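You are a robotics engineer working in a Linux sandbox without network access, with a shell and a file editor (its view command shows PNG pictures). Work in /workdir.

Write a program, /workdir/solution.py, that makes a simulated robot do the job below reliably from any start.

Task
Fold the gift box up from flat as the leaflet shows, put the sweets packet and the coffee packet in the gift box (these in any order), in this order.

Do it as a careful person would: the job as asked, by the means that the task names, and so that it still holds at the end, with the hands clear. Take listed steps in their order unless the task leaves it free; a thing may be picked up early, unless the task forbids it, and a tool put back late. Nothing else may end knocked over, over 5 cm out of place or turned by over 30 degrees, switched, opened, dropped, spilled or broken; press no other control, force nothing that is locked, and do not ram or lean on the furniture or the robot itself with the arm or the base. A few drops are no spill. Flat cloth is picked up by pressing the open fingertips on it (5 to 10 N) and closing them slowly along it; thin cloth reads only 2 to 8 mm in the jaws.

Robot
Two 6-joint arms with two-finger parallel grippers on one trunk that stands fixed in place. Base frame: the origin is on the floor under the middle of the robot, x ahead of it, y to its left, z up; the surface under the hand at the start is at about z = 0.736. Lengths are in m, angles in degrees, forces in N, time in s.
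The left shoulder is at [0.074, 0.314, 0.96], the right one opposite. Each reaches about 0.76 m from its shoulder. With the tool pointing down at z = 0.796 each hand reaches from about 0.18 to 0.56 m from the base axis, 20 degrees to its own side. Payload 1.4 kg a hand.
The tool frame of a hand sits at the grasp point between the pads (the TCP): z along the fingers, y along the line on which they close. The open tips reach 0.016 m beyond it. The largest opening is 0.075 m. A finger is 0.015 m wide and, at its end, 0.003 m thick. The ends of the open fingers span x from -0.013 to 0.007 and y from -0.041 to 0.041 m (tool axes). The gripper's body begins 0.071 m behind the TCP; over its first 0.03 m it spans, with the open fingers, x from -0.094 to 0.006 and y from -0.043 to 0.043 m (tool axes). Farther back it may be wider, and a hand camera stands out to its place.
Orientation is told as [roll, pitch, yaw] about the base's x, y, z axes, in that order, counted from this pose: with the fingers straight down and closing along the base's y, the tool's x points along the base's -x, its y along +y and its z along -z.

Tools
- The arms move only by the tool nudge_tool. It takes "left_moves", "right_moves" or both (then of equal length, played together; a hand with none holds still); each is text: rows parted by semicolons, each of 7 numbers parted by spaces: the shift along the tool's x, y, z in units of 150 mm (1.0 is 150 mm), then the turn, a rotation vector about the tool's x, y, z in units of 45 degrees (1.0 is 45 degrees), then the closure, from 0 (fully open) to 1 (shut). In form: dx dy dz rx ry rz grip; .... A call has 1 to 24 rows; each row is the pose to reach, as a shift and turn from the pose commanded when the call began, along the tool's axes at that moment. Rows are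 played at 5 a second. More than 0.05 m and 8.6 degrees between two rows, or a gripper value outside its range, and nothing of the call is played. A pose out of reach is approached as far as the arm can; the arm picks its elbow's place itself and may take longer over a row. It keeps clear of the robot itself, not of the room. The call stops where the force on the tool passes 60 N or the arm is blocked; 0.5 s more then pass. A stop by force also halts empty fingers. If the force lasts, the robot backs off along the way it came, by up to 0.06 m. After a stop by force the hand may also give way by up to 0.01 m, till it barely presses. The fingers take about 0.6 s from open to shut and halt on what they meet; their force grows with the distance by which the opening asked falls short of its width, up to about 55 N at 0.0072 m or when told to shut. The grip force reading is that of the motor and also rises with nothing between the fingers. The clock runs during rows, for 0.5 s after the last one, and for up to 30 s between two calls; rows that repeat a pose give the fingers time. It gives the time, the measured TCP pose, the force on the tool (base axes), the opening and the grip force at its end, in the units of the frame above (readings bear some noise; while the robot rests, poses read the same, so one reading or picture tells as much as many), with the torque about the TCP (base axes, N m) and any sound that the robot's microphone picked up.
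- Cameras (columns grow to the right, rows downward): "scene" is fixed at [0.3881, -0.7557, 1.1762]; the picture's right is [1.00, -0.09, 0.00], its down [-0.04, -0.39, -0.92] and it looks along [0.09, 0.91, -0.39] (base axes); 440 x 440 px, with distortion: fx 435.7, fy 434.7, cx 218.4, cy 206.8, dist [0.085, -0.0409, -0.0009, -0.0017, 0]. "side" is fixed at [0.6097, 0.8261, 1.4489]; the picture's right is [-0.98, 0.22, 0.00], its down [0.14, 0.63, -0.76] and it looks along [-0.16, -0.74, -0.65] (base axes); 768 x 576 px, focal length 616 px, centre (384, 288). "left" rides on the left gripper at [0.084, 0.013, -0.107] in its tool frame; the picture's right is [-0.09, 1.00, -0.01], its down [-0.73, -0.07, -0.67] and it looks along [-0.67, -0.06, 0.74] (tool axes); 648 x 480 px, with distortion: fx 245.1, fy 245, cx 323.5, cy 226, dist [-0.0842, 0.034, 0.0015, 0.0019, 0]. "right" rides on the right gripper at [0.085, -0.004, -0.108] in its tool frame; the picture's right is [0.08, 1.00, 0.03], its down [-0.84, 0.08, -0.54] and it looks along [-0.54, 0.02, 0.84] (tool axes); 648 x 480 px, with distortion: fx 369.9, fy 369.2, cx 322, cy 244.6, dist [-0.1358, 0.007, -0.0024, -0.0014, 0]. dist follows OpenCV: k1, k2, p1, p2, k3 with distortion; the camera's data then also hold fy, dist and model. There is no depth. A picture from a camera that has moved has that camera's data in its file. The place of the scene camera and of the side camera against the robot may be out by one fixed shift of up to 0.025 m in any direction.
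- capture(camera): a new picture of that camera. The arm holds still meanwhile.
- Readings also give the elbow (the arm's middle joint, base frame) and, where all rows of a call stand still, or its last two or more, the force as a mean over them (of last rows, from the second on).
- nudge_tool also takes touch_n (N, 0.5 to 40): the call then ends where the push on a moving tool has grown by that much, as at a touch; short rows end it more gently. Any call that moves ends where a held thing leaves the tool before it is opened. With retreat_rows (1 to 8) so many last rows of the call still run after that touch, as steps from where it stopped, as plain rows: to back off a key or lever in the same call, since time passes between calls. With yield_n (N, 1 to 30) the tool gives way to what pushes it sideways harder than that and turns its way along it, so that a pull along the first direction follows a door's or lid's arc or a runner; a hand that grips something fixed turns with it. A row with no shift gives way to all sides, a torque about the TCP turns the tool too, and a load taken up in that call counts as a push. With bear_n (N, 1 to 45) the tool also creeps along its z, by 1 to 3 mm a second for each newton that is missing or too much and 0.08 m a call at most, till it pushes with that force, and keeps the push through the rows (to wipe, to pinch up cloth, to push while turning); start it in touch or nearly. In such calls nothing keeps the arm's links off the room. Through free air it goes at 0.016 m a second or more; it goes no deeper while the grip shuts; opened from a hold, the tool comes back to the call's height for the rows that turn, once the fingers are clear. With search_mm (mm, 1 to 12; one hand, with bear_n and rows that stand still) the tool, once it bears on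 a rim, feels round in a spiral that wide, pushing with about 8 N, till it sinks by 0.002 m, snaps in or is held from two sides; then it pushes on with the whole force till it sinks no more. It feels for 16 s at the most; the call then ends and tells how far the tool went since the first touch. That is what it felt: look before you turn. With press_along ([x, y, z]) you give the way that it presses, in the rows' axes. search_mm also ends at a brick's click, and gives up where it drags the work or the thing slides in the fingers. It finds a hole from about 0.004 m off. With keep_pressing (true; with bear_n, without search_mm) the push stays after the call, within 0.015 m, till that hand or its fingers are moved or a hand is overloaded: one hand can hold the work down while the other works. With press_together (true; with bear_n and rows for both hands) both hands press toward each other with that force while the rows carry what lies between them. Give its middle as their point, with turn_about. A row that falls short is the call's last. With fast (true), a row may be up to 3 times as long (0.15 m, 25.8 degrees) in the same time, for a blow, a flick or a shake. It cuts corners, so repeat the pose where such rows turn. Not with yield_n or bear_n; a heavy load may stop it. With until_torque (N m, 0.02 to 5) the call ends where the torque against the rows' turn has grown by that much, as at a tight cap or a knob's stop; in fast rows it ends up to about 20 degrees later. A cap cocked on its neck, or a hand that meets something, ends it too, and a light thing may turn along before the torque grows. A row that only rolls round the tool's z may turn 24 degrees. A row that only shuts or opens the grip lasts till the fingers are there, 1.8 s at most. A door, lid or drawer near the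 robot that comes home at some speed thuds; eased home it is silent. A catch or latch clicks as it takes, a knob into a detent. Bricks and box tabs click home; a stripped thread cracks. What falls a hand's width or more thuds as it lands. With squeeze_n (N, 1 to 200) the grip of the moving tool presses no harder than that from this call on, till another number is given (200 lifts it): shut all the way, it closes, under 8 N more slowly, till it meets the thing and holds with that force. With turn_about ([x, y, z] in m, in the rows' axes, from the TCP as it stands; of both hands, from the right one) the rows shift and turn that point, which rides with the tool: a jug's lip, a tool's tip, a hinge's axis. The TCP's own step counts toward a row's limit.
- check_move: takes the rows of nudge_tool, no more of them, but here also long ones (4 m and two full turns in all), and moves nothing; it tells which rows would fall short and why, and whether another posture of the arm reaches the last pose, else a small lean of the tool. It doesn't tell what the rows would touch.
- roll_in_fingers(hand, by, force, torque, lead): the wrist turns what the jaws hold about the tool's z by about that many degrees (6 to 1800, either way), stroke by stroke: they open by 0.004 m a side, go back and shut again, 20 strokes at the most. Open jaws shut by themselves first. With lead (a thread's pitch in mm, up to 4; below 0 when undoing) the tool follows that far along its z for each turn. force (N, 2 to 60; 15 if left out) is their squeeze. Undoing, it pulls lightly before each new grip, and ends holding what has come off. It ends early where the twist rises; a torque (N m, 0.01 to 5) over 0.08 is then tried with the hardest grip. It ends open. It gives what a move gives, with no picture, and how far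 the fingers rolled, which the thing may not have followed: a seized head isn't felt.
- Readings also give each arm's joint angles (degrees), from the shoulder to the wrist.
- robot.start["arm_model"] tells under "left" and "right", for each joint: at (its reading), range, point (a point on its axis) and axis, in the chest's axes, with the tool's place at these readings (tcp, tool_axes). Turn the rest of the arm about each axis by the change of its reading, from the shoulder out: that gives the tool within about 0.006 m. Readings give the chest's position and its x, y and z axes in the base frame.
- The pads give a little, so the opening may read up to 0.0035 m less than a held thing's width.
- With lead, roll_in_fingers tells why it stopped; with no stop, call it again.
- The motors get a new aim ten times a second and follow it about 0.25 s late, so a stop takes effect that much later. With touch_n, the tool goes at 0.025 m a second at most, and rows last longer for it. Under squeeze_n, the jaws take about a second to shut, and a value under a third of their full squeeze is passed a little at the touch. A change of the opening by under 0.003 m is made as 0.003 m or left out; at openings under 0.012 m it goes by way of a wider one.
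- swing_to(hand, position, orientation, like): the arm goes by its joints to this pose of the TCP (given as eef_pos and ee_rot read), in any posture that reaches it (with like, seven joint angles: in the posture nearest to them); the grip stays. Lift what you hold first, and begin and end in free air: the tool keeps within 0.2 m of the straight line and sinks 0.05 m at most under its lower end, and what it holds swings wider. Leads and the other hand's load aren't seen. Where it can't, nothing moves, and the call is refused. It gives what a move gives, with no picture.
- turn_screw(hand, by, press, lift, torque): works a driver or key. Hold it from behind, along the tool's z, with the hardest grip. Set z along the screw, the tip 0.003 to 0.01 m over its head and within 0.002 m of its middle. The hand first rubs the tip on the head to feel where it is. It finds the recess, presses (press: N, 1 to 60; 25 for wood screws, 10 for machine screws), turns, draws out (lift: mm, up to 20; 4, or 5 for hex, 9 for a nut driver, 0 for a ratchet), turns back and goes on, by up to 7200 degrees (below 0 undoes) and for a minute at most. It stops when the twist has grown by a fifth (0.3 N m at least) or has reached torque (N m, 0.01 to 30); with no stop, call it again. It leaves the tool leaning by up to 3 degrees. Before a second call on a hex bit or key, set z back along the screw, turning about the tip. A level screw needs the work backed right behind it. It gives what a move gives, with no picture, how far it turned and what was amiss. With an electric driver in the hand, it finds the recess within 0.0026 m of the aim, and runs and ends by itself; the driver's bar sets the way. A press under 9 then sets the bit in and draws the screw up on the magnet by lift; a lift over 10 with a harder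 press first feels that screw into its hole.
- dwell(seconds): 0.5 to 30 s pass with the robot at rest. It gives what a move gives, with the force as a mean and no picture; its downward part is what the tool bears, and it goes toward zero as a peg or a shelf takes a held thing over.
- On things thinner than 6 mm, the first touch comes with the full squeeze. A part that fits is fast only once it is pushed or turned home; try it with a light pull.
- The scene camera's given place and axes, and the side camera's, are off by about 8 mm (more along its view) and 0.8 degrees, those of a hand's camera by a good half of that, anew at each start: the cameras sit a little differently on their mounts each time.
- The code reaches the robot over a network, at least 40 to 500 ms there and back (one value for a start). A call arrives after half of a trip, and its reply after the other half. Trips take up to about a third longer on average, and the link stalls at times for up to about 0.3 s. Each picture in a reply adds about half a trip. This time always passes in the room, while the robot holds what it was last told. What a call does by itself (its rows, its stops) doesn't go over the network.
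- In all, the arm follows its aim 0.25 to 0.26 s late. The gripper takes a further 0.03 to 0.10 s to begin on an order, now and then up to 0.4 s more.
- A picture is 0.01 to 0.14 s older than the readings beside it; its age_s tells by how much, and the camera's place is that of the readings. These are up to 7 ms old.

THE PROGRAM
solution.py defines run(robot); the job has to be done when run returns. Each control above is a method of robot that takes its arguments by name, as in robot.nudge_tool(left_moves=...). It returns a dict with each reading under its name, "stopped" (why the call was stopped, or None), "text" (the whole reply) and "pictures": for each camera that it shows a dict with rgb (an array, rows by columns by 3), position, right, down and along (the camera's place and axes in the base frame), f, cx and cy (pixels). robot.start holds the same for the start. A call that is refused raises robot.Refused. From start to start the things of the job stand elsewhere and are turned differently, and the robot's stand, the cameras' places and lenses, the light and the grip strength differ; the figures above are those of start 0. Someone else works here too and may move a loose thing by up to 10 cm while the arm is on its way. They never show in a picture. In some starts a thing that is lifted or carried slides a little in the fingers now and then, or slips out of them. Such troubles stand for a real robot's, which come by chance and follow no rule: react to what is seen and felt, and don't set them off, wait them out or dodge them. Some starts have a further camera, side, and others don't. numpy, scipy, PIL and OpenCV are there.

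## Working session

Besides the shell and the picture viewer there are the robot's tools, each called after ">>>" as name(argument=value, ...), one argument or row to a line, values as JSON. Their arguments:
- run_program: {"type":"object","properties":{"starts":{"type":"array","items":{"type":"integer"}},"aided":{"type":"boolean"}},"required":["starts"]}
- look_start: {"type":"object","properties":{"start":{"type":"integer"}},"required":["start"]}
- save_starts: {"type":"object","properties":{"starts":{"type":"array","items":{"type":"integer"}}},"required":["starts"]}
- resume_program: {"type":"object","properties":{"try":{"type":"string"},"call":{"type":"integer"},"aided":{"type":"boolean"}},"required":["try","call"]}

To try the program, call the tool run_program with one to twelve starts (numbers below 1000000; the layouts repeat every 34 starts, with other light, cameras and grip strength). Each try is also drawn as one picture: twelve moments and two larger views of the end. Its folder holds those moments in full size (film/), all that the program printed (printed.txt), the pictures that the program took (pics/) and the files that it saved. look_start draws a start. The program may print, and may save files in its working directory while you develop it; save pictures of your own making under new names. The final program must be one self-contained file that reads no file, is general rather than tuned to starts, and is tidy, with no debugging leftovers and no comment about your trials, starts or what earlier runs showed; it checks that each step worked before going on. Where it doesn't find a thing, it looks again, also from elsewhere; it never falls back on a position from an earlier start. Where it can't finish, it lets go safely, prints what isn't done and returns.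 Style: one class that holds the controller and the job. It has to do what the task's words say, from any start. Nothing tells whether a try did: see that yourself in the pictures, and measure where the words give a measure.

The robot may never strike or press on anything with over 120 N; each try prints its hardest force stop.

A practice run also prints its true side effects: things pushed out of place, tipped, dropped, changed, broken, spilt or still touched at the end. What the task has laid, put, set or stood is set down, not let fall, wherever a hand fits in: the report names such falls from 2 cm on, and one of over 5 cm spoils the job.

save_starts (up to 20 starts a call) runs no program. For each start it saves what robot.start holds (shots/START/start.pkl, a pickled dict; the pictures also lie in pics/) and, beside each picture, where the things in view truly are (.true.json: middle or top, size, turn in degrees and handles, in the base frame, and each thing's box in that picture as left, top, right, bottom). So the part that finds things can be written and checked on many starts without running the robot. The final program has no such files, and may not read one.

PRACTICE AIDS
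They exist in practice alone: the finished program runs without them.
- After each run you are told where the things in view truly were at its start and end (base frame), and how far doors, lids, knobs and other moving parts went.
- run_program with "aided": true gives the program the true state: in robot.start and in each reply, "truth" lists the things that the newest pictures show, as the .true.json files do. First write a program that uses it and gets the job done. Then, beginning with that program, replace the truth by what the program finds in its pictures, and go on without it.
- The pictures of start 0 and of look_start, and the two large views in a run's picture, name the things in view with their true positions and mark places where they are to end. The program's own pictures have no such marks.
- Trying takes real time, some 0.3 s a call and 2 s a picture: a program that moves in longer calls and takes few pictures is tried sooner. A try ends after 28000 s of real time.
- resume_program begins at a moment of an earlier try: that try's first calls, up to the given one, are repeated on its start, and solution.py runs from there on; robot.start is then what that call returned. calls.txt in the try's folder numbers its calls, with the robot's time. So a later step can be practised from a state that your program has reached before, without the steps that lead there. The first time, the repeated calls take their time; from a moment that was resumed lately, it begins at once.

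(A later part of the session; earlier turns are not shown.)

>>> run_program(
  starts=[55,60,63,62,36,41],
  aided=true,
)

```text
start 55: the program ran to its end; ended at 763 s after 396 calls; force stops 0; side effects: none; picture: runs/057_start55/film.png
truly, at the start (base frame, m): gift box middle [0.479, 0.035, 0.739], turned 140.0 degrees; sweets packet middle [0.489, 0.367, 0.752], turned 110.0 degrees; gift box inside top [0.476, 0.032, 0.741], turned 140.0 degrees; coffee packet middle [0.596, -0.278, 0.755], turned -77.0 degrees; gift box right inner wall middle [0.325, 0.165, 0.739], turned to 0.0 degrees (shut 90.0, open 0.0); gift box right front ear middle [0.437, 0.194, 0.739], turned to 0.0 degrees (shut 90.0, open 0.0); gift box right wall top middle [0.349, 0.145, 0.739], turned to 0.0 degrees (shut 90.0, open 0.0)
truly, at the end (base frame, m): gift box middle [0.371, -0.005, 0.739], turned 88.0 degrees; sweets packet middle [0.377, 0.042, 0.755], turned 178.0 degrees; gift box inside top [0.367, -0.005, 0.74], turned 88.0 degrees; coffee packet middle [0.368, -0.05, 0.758], turned -2.0 degrees; gift box right wall top middle [0.375, 0.1, 0.797], turned to 83.5 degrees (shut 90.0, open 0.0); gift box left wall top middle [0.368, -0.11, 0.797], turned to 92.0 degrees (shut 90.0, open 0.0); gift box right outer wall middle [0.375, 0.103, 0.768], turned to 89.5 degrees (shut 90.0, open 0.0); gift box left outer wall middle [0.368, -0.114, 0.768], turned to 89.5 degrees (shut 90.0, open 0.0); gift box right inner wall middle [0.374, 0.096, 0.769], turned to 95.7 degrees (shut 90.0, open 0.0); gift box left inner wall middle [0.368, -0.106, 0.768], turned to 87.3 degrees (shut 90.0, open 0.0); gift box left front ear middle [0.405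, -0.111, 0.767], turned to 89.6 degrees (shut 90.0, open 0.0); gift box right back ear middle [0.338, 0.101, 0.767], turned to 89.6 degrees (shut 90.0, open 0.0); gift box right front ear middle [0.412, 0.099, 0.767], turned to 89.6 degrees (shut 90.0, open 0.0); gift box left back ear middle [0.331, -0.109, 0.767], turned to 89.6 degrees (shut 90.0, open 0.0); gift box front wall middle [0.438, -0.007, 0.768], turned to 89.3 degrees (shut 90.0, open 0.0); gift box back wall middle [0.304, -0.003, 0.768], turned to 89.5 degrees (shut 90.0, open 0.0)
truly, parts that move: gift box right inner wall turns from 90 (shut) to 0 (open) degrees: 0 at the start, 0 to 105.6 on the way, 95.7 at the end; gift box right front ear turns from 90 (shut) to 0 (open) degrees: 0 at the start, 0 to 158.3 on the way, 89.6 at the end; gift box right wall top turns from 90 (shut) to 0 (open) degrees: 0 at the start, 0 to 99.4 on the way, 83.5 at the end; gift box back wall turns from 90 (shut) to 0 (open) degrees: 0 at the start, 0 to 140.6 on the way, 89.5 at the end; gift box right outer wall turns from 90 (shut) to 0 (open) degrees: 0 at the start, 0 to 90.4 on the way, 89.5 at the end; gift box left back ear turns from 90 (shut) to 0 (open) degrees: 0 at the start, -8.1 to 151 on the way, 89.6 at the end; gift box front wall turns from 90 (shut) to 0 (open) degrees: 0 at the start, 0 to 113.5 on the way, 89.3 at the end; gift box right back ear turns from 90 (shut) to 0 (open) degrees: 0 at the start, -8.1 to 146 on the way, 89.6 at the end

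start 60: the program ran to its end; ended at 736 s after 425 calls; force stops 0; side effects: none; picture: runs/057_start60/film.png
truly, at the start (base frame, m): gift box middle [0.365, -0.008, 0.737], turned -106.0 degrees; sweets packet middle [0.428, 0.265, 0.749], turned 166.0 degrees; gift box inside top [0.369, -0.009, 0.738], turned -106.0 degrees; coffee packet middle [0.432, -0.356, 0.751], turned -33.0 degrees; gift box left front ear middle [0.312, 0.147, 0.737], turned to 0.0 degrees (shut 90.0, open 0.0); gift box left outer wall middle [0.403, 0.124, 0.737], turned to 0.0 degrees (shut 90.0, open 0.0); gift box left wall top middle [0.412, 0.155, 0.737], turned to 0.0 degrees (shut 90.0, open 0.0); gift box front wall middle [0.273, 0.018, 0.737], turned to 0.0 degrees (shut 90.0, open 0.0); gift box left inner wall middle [0.421, 0.186, 0.737], turned to 0.0 degrees (shut 90.0, open 0.0); gift box left back ear middle [0.493, 0.095, 0.737], turned to 0.0 degrees (shut 90.0, open 0.0); gift box back wall middle [0.457, -0.035, 0.737], turned to 0.0 degrees (shut 90.0, open 0.0); gift box right front ear middle [0.237, -0.111, 0.737], turned to 0.0 degrees (shut 90.0, open 0.0); gift box right outer wall middle [0.327, -0.14, 0.737], turned to 0.0 degrees (shut 90.0, open 0.0); gift box right inner wall middle [0.309, -0.202, 0.737], turned to 0.0 degrees (shut 90.0, open 0.0); gift box right wall top middle [0.318, -0.171, 0.737], turned to 0.0 degrees (shut 90.0, open 0.0); gift box right back ear middle [0.418, -0.164, 0.737], turned to 0.0 degrees (shut 90.0, open 0.0)
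truly, at the end (base frame, m): gift box middle [0.382, -0.008, 0.737], turned -91.0 degrees; sweets packet middle [0.384, 0.038, 0.752], turned 177.0 degrees; gift box inside top [0.386, -0.008, 0.738], turned -91.0 degrees; coffee packet middle [0.378, -0.053, 0.754], turned -2.0 degrees; gift box left wall top middle [0.385, 0.097, 0.795], turned to 89.4 degrees (shut 90.0, open 0.0); gift box right wall top middle [0.38, -0.113, 0.795], turned to 87.6 degrees (shut 90.0, open 0.0); gift box left outer wall middle [0.385, 0.101, 0.766], turned to 89.5 degrees (shut 90.0, open 0.0); gift box right outer wall middle [0.38, -0.117, 0.766], turned to 89.5 degrees (shut 90.0, open 0.0); gift box left inner wall middle [0.385, 0.093, 0.766], turned to 89.9 degrees (shut 90.0, open 0.0); gift box right inner wall middle [0.38, -0.109, 0.766], turned to 91.6 degrees (shut 90.0, open 0.0); gift box right back ear middle [0.417, -0.114, 0.765], turned to 89.6 degrees (shut 90.0, open 0.0); gift box left front ear middle [0.348, 0.098, 0.765], turned to 89.6 degrees (shut 90.0, open 0.0); gift box left back ear middle [0.422, 0.096, 0.765], turned to 89.6 degrees (shut 90.0, open 0.0); gift box right front ear middle [0.343, -0.112, 0.765], turned to 89.6 degrees (shut 90.0, open 0.0); gift box back wall middle [0.449, -0.01, 0.766], turned to 89.1 degrees (shut 90.0, open 0.0); gift box front wall middle [0.316, -0.006, 0.766], turned to 89.4 degrees (shut 90.0, open 0.0)
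truly, parts that move: gift box left front ear turns from 90 (shut) to 0 (open) degrees: 0 at the start, -18.1 to 147.4 on the way, 89.6 at the end; gift box left outer wall turns from 90 (shut) to 0 (open) degrees: 0 at the start, 0 to 90.4 on the way, 89.5 at the end; gift box left wall top turns from 90 (shut) to 0 (open) degrees: 0 at the start, 0 to 98.4 on the way, 89.4 at the end; gift box front wall turns from 90 (shut) to 0 (open) degrees: 0 at the start, 0 to 144.5 on the way, 89.4 at the end; gift box left inner wall turns from 90 (shut) to 0 (open) degrees: 0 at the start, 0 to 110.8 on the way, 89.9 at the end; gift box left back ear turns from 90 (shut) to 0 (open) degrees: 0 at the start, -1 to 155.8 on the way, 89.6 at the end; gift box back wall turns from 90 (shut) to 0 (open) degrees: 0 at the start, 0 to 114.2 on the way, 89.1 at the end; gift box right front ear turns from 90 (shut) to 0 (open) degrees: 0 at the start, -18.1 to 147.6 on the way, 89.6 at the end

start 63: the program ran to its end; ended at 597 s after 380 calls; force stops 0; side effects: none; picture: runs/057_start63/film.png
truly, at the start (base frame, m): gift box middle [0.439, -0.029, 0.739], turned -73.0 degrees; sweets packet middle [0.351, 0.266, 0.753], turned 11.0 degrees; gift box inside top [0.443, -0.028, 0.74], turned -73.0 degrees; coffee packet middle [0.348, -0.41, 0.755], turned -43.0 degrees; gift box left front ear middle [0.309, 0.071, 0.739], turned to 0.0 degrees (shut 90.0, open 0.0); gift box right front ear middle [0.389, -0.186, 0.739], turned to 0.0 degrees (shut 90.0, open 0.0); gift box left outer wall middle [0.398, 0.102, 0.739], turned to 0.0 degrees (shut 90.0, open 0.0); gift box left wall top middle [0.388, 0.133, 0.739], turned to 0.0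 degrees (shut 90.0, open 0.0); gift box left inner wall middle [0.379, 0.163, 0.739], turned to 0.0 degrees (shut 90.0, open 0.0); gift box front wall middle [0.348, -0.058, 0.739], turned to 0.0 degrees (shut 90.0, open 0.0); gift box right outer wall middle [0.48, -0.16, 0.739], turned to 0.0 degrees (shut 90.0, open 0.0); gift box right wall top middle [0.49, -0.191, 0.739], turned to 0.0 degrees (shut 90.0, open 0.0); gift box right inner wall middle [0.499, -0.222, 0.739], turned to 0.0 degrees (shut 90.0, open 0.0); gift box left back ear middle [0.489, 0.128, 0.739], turned to 0.0 degrees (shut 90.0, open 0.0); gift box back wall middle [0.53, -0.001, 0.739], turned to 0.0 degrees (shut 90.0, open 0.0); gift box right back ear middle [0.569, -0.129, 0.739], turned to 0.0 degrees (shut 90.0, open 0.0)
truly, at the end (base frame, m): gift box middle [0.386, 0.004, 0.739], turned -91.0 degrees; sweets packet middle [0.38, 0.049, 0.756], turned -1.0 degrees; gift box inside top [0.39, 0.004, 0.74], turned -91.0 degrees; coffee packet middle [0.383, -0.041, 0.758], turned -1.0 degrees; gift box right wall top middle [0.384, -0.101, 0.797], turned to 86.4 degrees (shut 90.0, open 0.0); gift box left wall top middle [0.387, 0.109, 0.797], turned to 84.4 degrees (shut 90.0, open 0.0); gift box right outer wall middle [0.384, -0.104, 0.768], turned to 89.5 degrees (shut 90.0, open 0.0); gift box right inner wall middle [0.384, -0.097, 0.769], turned to 92.9 degrees (shut 90.0, open 0.0); gift box left outer wall middle [0.387, 0.113, 0.768], turned to 89.5 degrees (shut 90.0, open 0.0); gift box right back ear middle [0.421, -0.102, 0.767], turned to 89.6 degrees (shut 90.0, open 0.0); gift box left inner wall middle [0.387, 0.105, 0.769], turned to 94.8 degrees (shut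 90.0, open 0.0); gift box right front ear middle [0.347, -0.1, 0.767], turned to 89.6 degrees (shut 90.0, open 0.0); gift box left front ear middle [0.35, 0.11, 0.767], turned to 89.6 degrees (shut 90.0, open 0.0); gift box left back ear middle [0.424, 0.109, 0.767], turned to 89.6 degrees (shut 90.0, open 0.0); gift box back wall middle [0.452, 0.003, 0.768], turned to 89.3 degrees (shut 90.0, open 0.0); gift box front wall middle [0.319, 0.005, 0.768], turned to 89.5 degrees (shut 90.0, open 0.0)
truly, parts that move: gift box left front ear turns from 90 (shut) to 0 (open) degrees: 0 at the start, -2.9 to 149.2 on the way, 89.6 at the end; gift box right front ear turns from 90 (shut) to 0 (open) degrees: 0 at the start, -2.8 to 150.3 on the way, 89.6 at the end; gift box left outer wall turns from 90 (shut) to 0 (open) degrees: 0 at the start, 0 to 90.4 on the way, 89.5 at the end; gift box left wall top turns from 90 (shut) to 0 (open) degrees: 0 at the start, 0 to 99.7 on the way, 84.4 at the end; gift box left inner wall turns from 90 (shut) to 0 (open) degrees: 0 at the start, 0 to 105.8 on the way, 94.8 at the end; gift box front wall turns from 90 (shut) to 0 (open) degrees: 0 at the start, 0 to 137.8 on the way, 89.5 at the end; gift box right outer wall turns from 90 (shut) to 0 (open) degrees: 0 at the start, 0 to 90.4 on the way, 89.5 at the end; gift box right wall top turns from 90 (shut) to 0 (open) degrees: 0 at the start, -0.1 to 99.5 on the way, 86.4 at the end

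start 62: the program ran to its end; ended at 692 s after 445 calls; force stops 0; side effects: none; picture: runs/057_start62/film.png
truly, at the start (base frame, m): gift box middle [0.306, 0.099, 0.74], turned -82.0 degrees; sweets packet middle [0.424, 0.45, 0.753], turned 28.0 degrees; gift box inside top [0.31, 0.099, 0.742], turned -82.0 degrees; coffee packet middle [0.63, -0.187, 0.755], turned 85.0 degrees; gift box left inner wall middle [0.28, 0.299, 0.74], turned to 0.0 degrees (shut 90.0, open 0.0); gift box left wall top middle [0.284, 0.267, 0.74], turned to 0.0 degrees (shut 90.0, open 0.0); gift box right inner wall middle [0.333, -0.101, 0.74], turned to 0.0 degrees (shut 90.0, open 0.0); gift box left outer wall middle [0.288, 0.235, 0.74], turned to 0.0 degrees (shut 90.0, open 0.0); gift box left back ear middle [0.382, 0.245, 0.74], turned to 0.0 degrees (shut 90.0, open 0.0); gift box left front ear middle [0.195, 0.22, 0.74], turned to 0.0 degrees (shut 90.0, open 0.0); gift box right wall top middle [0.329, -0.07, 0.74], turned to 0.0 degrees (shut 90.0, open 0.0)
truly, at the end (base frame, m): gift box middle [0.381, -0.003, 0.74], turned -90.0 degrees; sweets packet middle [0.382, 0.044, 0.756], turned 0.0 degrees; gift box inside top [0.385, -0.003, 0.742], turned -90.0 degrees; coffee packet middle [0.386, -0.047, 0.758], turned 1.0 degrees; gift box right wall top middle [0.381, -0.108, 0.799], turned to 82.3 degrees (shut 90.0, open 0.0); gift box left wall top middle [0.38, 0.102, 0.798], turned to 90.2 degrees (shut 90.0, open 0.0); gift box right outer wall middle [0.381, -0.111, 0.769], turned to 89.6 degrees (shut 90.0, open 0.0); gift box left outer wall middle [0.38, 0.106, 0.769], turned to 89.5 degrees (shut 90.0, open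 0.0); gift box right inner wall middle [0.381, -0.104, 0.771], turned to 97.0 degrees (shut 90.0, open 0.0); gift box left inner wall middle [0.38, 0.099, 0.77], turned to 89.1 degrees (shut 90.0, open 0.0); gift box right back ear middle [0.419, -0.108, 0.768], turned to 89.6 degrees (shut 90.0, open 0.0); gift box right front ear middle [0.344, -0.108, 0.768], turned to 89.6 degrees (shut 90.0, open 0.0); gift box left back ear middle [0.417, 0.103, 0.768], turned to 89.6 degrees (shut 90.0, open 0.0); gift box back wall middle [0.447, -0.002, 0.769], turned to 89.2 degrees (shut 90.0, open 0.0); gift box front wall middle [0.314, -0.003, 0.769], turned to 89.4 degrees (shut 90.0, open 0.0); leaflet middle [0.774, 0.041, 0.871], turned -75.0 degrees
truly, parts that move: gift box left inner wall turns from 90 (shut) to 0 (open) degrees: 0 at the start, 0 to 108.8 on the way, 89.1 at the end; gift box left wall top turns from 90 (shut) to 0 (open) degrees: 0 at the start, 0 to 98.5 on the way, 90.2 at the end; gift box right inner wall turns from 90 (shut) to 0 (open) degrees: 0 at the start, 0 to 111.2 on the way, 97 at the end; gift box left outer wall turns from 90 (shut) to 0 (open) degrees: 0 at the start, 0 to 90.4 on the way, 89.5 at the end; gift box left back ear turns from 90 (shut) to 0 (open) degrees: 0 at the start, 0 to 153.2 on the way, 89.6 at the end; gift box left front ear turns from 90 (shut) to 0 (open) degrees: 0 at the start, -19.1 to 146.8 on the way, 89.6 at the end; gift box right wall top turns from 90 (shut) to 0 (open) degrees: 0 at the start, 0 to 95.6 on the way, 82.3 at the end; gift box right outer wall turns from 90 (shut) to 0 (open) degrees: 0 at the start, 0 to 90.5 on the way, 89.6 at the end

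start 36: the program ran to its end; ended at 394 s after 241 calls; force stops 0; side effects: none; picture: runs/057_start36/film.png
truly, at the start (base frame, m): gift box middle [0.471, -0.083, 0.737], turned -72.0 degrees; sweets packet middle [0.425, 0.223, 0.752], turned 111.0 degrees; gift box inside top [0.475, -0.081, 0.739], turned -72.0 degrees; coffee packet middle [0.516, -0.419, 0.752], turned -49.0 degrees; gift box left inner wall middle [0.41, 0.11, 0.737], turned to 0.0 degrees (shut 90.0, open 0.0); gift box left front ear middle [0.34, 0.017, 0.737], turned to 0.0 degrees (shut 90.0, open 0.0); gift box front wall middle [0.38, -0.112, 0.737], turned to 0.0 degrees (shut 90.0, open 0.0); gift box right front ear middle [0.422, -0.239, 0.737], turned to 0.0 degrees (shut 90.0, open 0.0); gift box left wall top middle [0.419, 0.079, 0.737], turned to 0.0 degrees (shut 90.0, open 0.0); gift box left outer wall middle [0.429, 0.049, 0.737], turned to 0.0 degrees (shut 90.0, open 0.0); gift box right outer wall middle [0.513, -0.214, 0.737], turned to 0.0 degrees (shut 90.0, open 0.0); gift box right wall top middle [0.522, -0.244, 0.737], turned to 0.0 degrees (shut 90.0, open 0.0); gift box left back ear middle [0.52, 0.074, 0.737], turned to 0.0 degrees (shut 90.0, open 0.0); gift box right inner wall middle [0.532, -0.275, 0.737], turned to 0.0 degrees (shut 90.0, open 0.0); gift box right back ear middle [0.602, -0.182, 0.737], turned to 0.0 degrees (shut 90.0, open 0.0); gift box back wall middle [0.562, -0.053, 0.737], turned to 0.0 degrees (shut 90.0, open 0.0)
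truly, at the end (base frame, m): gift box middle [0.393, -0.008, 0.737], turned -91.0 degrees; sweets packet middle [0.456, 0.36, 0.752], turned -179.0 degrees; gift box inside top [0.397, -0.008, 0.739], turned -91.0 degrees; coffee packet middle [0.516, -0.419, 0.752], turned -49.0 degrees; gift box left inner wall middle [0.397, 0.194, 0.737], turned to -0.0 degrees (shut 90.0, open 0.0); gift box left back ear middle [0.449, 0.094, 0.776], turned to 92.9 degrees (shut 90.0, open 0.0); gift box left front ear middle [0.325, 0.128, 0.765], turned to -0.8 degrees (shut 90.0, open 0.0); gift box left wall top middle [0.396, 0.162, 0.737], turned to -0.0 degrees (shut 90.0, open 0.0); gift box right inner wall middle [0.388, -0.21, 0.737], turned to -0.0 degrees (shut 90.0, open 0.0); gift box right front ear middle [0.319, -0.141, 0.765], turned to -0.8 degrees (shut 90.0, open 0.0); gift box right wall top middle [0.389, -0.178, 0.737], turned to -0.0 degrees (shut 90.0, open 0.0); gift box right back ear middle [0.47, -0.144, 0.761], turned to -0.3 degrees (shut 90.0, open 0.0); gift box left outer wall middle [0.396, 0.129, 0.737], turned to 0.0 degrees (shut 90.0, open 0.0); gift box right outer wall middle [0.39, -0.146, 0.737], turned to 0.0 degrees (shut 90.0, open 0.0); gift box front wall middle [0.323, -0.007, 0.766], turned to 82.7 degrees (shut 90.0, open 0.0); gift box back wall middle [0.474, -0.01, 0.762], turned to 60.3 degrees (shut 90.0, open 0.0)
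truly, parts that move: gift box left inner wall turns from 90 (shut) to 0 (open) degrees: 0 at the start, 0 to 0 on the way, -0 at the end; gift box left front ear turns from 90 (shut) to 0 (open) degrees: 0 at the start, -10.5 to 0 on the way, -0.8 at the end; gift box front wall turns from 90 (shut) to 0 (open) degrees: 0 at the start, 0 to 141.8 on the way, 82.7 at the end; gift box right front ear turns from 90 (shut) to 0 (open) degrees: 0 at the start, -10.5 to 0.3 on the way, -0.8 at the end; gift box left wall top turns from 90 (shut) to 0 (open) degrees: 0 at the start, 0 to 0 on the way, -0 at the end; gift box left outer wall turns from 90 (shut) to 0 (open) degrees: 0 at the start, 0 to 0.4 on the way, 0 at the end; gift box right outer wall turns from 90 (shut) to 0 (open) degrees: 0 at the start, 0 to 0.3 on the way, 0 at the end; gift box right wall top turns from 90 (shut) to 0 (open) degrees: 0 at the start, -0.1 to 0 on the way, -0 at the end

start 41: the program ran to its end; ended at 775 s after 443 calls; force stops 0; side effects: none; picture: runs/057_start41/film.png
truly, at the start (base frame, m): gift box middle [0.497, -0.104, 0.735], turned -66.0 degrees; sweets packet middle [0.42, 0.241, 0.749], turned -172.0 degrees; gift box inside top [0.501, -0.102, 0.737], turned -66.0 degrees; coffee packet middle [0.451, -0.468, 0.752], turned -84.0 degrees; gift box right front ear middle [0.465, -0.265, 0.735], turned to 0.0 degrees (shut 90.0, open 0.0); gift box left front ear middle [0.356, -0.019, 0.735], turned to 0.0 degrees (shut 90.0, open 0.0); gift box front wall middle [0.409, -0.142, 0.735], turned to 0.0 degrees (shut 90.0, open 0.0); gift box left inner wall middle [0.416, 0.081, 0.735], turned to 0.0 degrees (shut 90.0,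 open 0.0); gift box left wall top middle [0.429, 0.052, 0.735], turned to 0.0 degrees (shut 90.0, open 0.0); gift box right outer wall middle [0.552, -0.23, 0.735], turned to 0.0 degrees (shut 90.0, open 0.0); gift box left outer wall middle [0.442, 0.022, 0.735], turned to 0.0 degrees (shut 90.0, open 0.0); gift box right wall top middle [0.565, -0.259, 0.735], turned to 0.0 degrees (shut 90.0, open 0.0); gift box right inner wall middle [0.578, -0.289, 0.735], turned to 0.0 degrees (shut 90.0, open 0.0); gift box left back ear middle [0.529, 0.057, 0.735], turned to 0.0 degrees (shut 90.0, open 0.0); gift box right back ear middle [0.637, -0.189, 0.735], turned to 0.0 degrees (shut 90.0, open 0.0); gift box back wall middle [0.585, -0.065, 0.735], turned to 0.0 degrees (shut 90.0, open 0.0)
truly, at the end (base frame, m): gift box middle [0.391, -0.01, 0.735], turned -94.0 degrees; sweets packet middle [0.394, 0.041, 0.752], turned 176.0 degrees; gift box inside top [0.395, -0.01, 0.737], turned -94.0 degrees; coffee packet middle [0.381, -0.054, 0.755], turned -3.0 degrees; gift box right wall top middle [0.384, -0.115, 0.793], turned to 91.8 degrees (shut 90.0, open 0.0); gift box left wall top middle [0.398, 0.095, 0.793], turned to 91.6 degrees (shut 90.0, open 0.0); gift box right outer wall middle [0.383, -0.118, 0.764], turned to 89.5 degrees (shut 90.0, open 0.0); gift box left outer wall middle [0.398, 0.098, 0.764], turned to 89.5 degrees (shut 90.0, open 0.0); gift box right inner wall middle [0.384, -0.111, 0.764], turned to 87.4 degrees (shut 90.0, open 0.0); gift box right back ear middle [0.421, -0.118, 0.763], turned to 89.6 degrees (shut 90.0, open 0.0); gift box left inner wall middle [0.398, 0.091, 0.764], turned to 87.7 degrees (shut 90.0, open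 0.0); gift box right front ear middle [0.347, -0.112, 0.763], turned to 89.6 degrees (shut 90.0, open 0.0); gift box left front ear middle [0.361, 0.097, 0.763], turned to 89.6 degrees (shut 90.0, open 0.0); gift box left back ear middle [0.435, 0.092, 0.763], turned to 89.6 degrees (shut 90.0, open 0.0); gift box back wall middle [0.457, -0.015, 0.764], turned to 89.2 degrees (shut 90.0, open 0.0); gift box front wall middle [0.324, -0.006, 0.764], turned to 89.5 degrees (shut 90.0, open 0.0)
truly, parts that move: gift box right front ear turns from 90 (shut) to 0 (open) degrees: 0 at the start, -8.4 to 151.3 on the way, 89.6 at the end; gift box left front ear turns from 90 (shut) to 0 (open) degrees: 0 at the start, -8.4 to 144.3 on the way, 89.6 at the end; gift box front wall turns from 90 (shut) to 0 (open) degrees: 0 at the start, 0 to 140.5 on the way, 89.5 at the end; gift box left inner wall turns from 90 (shut) to 0 (open) degrees: 0 at the start, 0 to 107.2 on the way, 87.7 at the end; gift box left wall top turns from 90 (shut) to 0 (open) degrees: 0 at the start, 0 to 98.7 on the way, 91.6 at the end; gift box right outer wall turns from 90 (shut) to 0 (open) degrees: 0 at the start, 0 to 90.5 on the way, 89.5 at the end; gift box left outer wall turns from 90 (shut) to 0 (open) degrees: 0 at the start, 0 to 90.4 on the way, 89.5 at the end; gift box right wall top turns from 90 (shut) to 0 (open) degrees: 0 at the start, 0 to 98.4 on the way, 91.8 at the end
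```

```bash
cd /workdir; python3 dev/sum.py 057
```

```text
36: edge 313 puttsa:0 raislw:4 6 11 18 23 creanw:30 foldfle:38 foldnle:40 {the box is not to be seen} 42 {the box is not to be seen} 44 {the box is not to be seen} 46 {the box is not to be seen} GAVE UP folding the near left ear did not succeed time 394 real 567 cpu 36 qmin 0.40
41: edge 332 puttsa:0 raislw:4 6 11 16 {the wall has slipped out of the jaws} 22 24 {the wall has slipped out of the jaws} 30 37 42 47 creanw:54 foldfle:63 foldnle:65 foldnre:68 foldfre:71 lockre:74 rollreo:75 <heard: click, click> lockle:88 rollleo:89 <heard: click, click> packp:101 107 DONE time 774 real 1201 cpu 33 qmin 0.75
55: edge 299 puttsa:0 puttca:4 raislw:9 14 21 26 creanw:33 foldfle:41 foldnle:43 foldnre:46 foldfre:49 lockre:52 rollreo:53 <heard: click, click> lockle:64 rollleo:65 <heard: click, click> packp:77 83 DONE time 761 real 1183 cpu 27 qmin 0.80
60: edge 233 puttsa:0 puttca:4 raislw:8 13 20 25 creanw:32 foldfle:40 foldnle:42 foldnre:45 foldfre:48 lockre:51 rollreo:52 <heard: click, click> lockle:63 rollleo:64 <heard: click, click> packp:82 88 DONE time 734 real 1214 cpu 33 qmin 0.70
62: edge 203 puttca:0 raislw:5 10 17 22 creanw:29 foldfle:36 foldnle:38 foldnre:41 foldfre:44 lockre:47 rollreo:48 <heard: click, click> lockre:68 lockle:70 rollleo:71 <heard: click, click> packp:85 91 DONE time 691 real 1190 cpu 36 qmin 0.77
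63: edge 297 puttsa:0 raislw:4 6 11 18 23 28 creanw:35 foldfle:42 foldnle:44 foldnre:47 foldfre:50 lockre:53 rollreo:54 <heard: click, click> lockle:65 rollleo:66 <heard: click, click> packp:78 84 DONE time 597 real 1006 cpu 27 qmin 0.84
```

```bash
cd /workdir && ls && wc -l src/*.py && cat dev/cfg.py && cat dev/build.sh
```

```text
dev
pics
runs
shots
solution.py
src
start0
tmp
  236 src/a_base.py
  266 src/b_arms.py
  301 src/c_sight.py
  267 src/d_setup.py
  327 src/e_fold.py
   80 src/f_job.py
 1477 total
NOSIDE=lambda n:n%2==1
TRUTH=False
STOP=None
SNAP=()
EXP=None
GO_ON=False
DEC=0
#!/bin/bash
cd /workdir; cat src/[a-z]_*.py > dev/prog.py; python3 -c "import ast;ast.parse(open('dev/prog.py').read())"
```

```bash
cd /workdir && python3 dev/sum.py 057 36 36 48 | cut -c1-220 | head -120
```

```text
  36[at140] m[5,-2,-1] W[140,89] L[-5,0] R[-5,0] |l [-31,47,32] lag[5,2,-9] F[-11,3,11] w0
  37[over] m[5,-2,-1] W[142,89] L[-10,0] R[-10,0] |l [-30,47,31] lag[4,2,-8] F[-10,4,11] w0
look19 q0.91 [388,0,0] W[82,87] err[-4,6,1] z-1
== 38 folding the far left ear
  39[ear] m[0,-1,1] W[83,88] L[-1,161] R[-1,0] |l [48,80,43] lag[-4,-8,-3] F[-8,5,2] w0
look20 q0.92 [388,-1,0] W[82,87] L[0,92] err[-4,6,1] z-1
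== 40 folding the near left ear
look21 q0.92 [376,-1,-1] W[82,61] L[0,92] err[-4,5,1] z-1
  41[pinched] m[3,2,1] tilt1 W[86,62] L[-1,93] |r [-64,-55,37] lag[-4,-5,-3] F[-5,-4,2] w2
look22 q0.55 [389,-1,0] W[89,66] L[0,92] err[-3,6,1] z5 TRUE W[102,62] L[-1,93] R[-1,0]
PRINT Setback with folding the near left ear: the box is not to be seen
look23 q0.94 [388,-1,0] W[82,61] L[0,92] err[-4,6,1] z-1
find25 sweets [442,368,3] [0.59, 0.03] err[-14,8,2]
find27 coffee [522,-411,-48] [0.17, 0.61] err[6,8,1]
== 42 folding the near left ear
  43[pinched] m[3,3,1] tilt1 W[85,61] |r [-63,-56,37] lag[-4,-4,-3] F[-5,-3,1] w2
look28 q0.60 [389,0,0] W[87,63] L[0,90] err[-3,6,1] z4 TRUE W[98,61] L[-1,93] R[-1,0]
PRINT Setback with folding the near left ear: the box is not to be seen
look29 q0.94 [388,0,0] W[82,60] L[0,92] err[-4,6,1] z-1
find31 sweets [442,368,3] [0.59, 0.03] err[-14,8,2]
find33 coffee [522,-411,-48] [0.17, 0.61] err[6,8,1]
== 44 folding the near left ear
  45[pinched] m[3,2,1] W[86,61] |r [-64,-56,37] lag[-4,-4,-3] F[-6,-4,1] w2
look34 q0.40 [385,-1,0] W[91,65] L[0,92] err[-2,6,0] z8 TRUE W[105,61] L[-1,93] R[-1,0]
PRINT Setback with folding the near left ear: the box is not to be seen
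look35 q0.93 [386,0,0] W[82,60] L[0,92] err[-3,6,1] z-1
find37 sweets [442,368,6] [0.59, 0.03] err[-14,8,5]
find39 coffee [522,-411,-48] [0.17, 0.61] err[6,8,1]
== 46 folding the near left ear
  47[pinched] m[3,0,0] tilt1 W[85,60] |r [-63,-59,37] lag[-4,-1,-3] F[-5,-4,3] w2
look40 q0.58 [388,-2,0] W[87,63] L[0,90] err[-4,6,1] z5 TRUE W[99,60] L[-1,93] R[-1,0]
PRINT Setback with folding the near left ear: the box is not to be seen
look41 q0.93 [389,-2,0] W[82,60] L[0,92] err[-4,6,1] z-0
find43 sweets [441,368,3] [0.59, 0.04] err[-15,8,2]
find45 coffee [523,-411,-48] [0.17, 0.61] err[7,8,1]
GAVE UP folding the near left ear did not succeed
time 394 real 567 cpu 36
```

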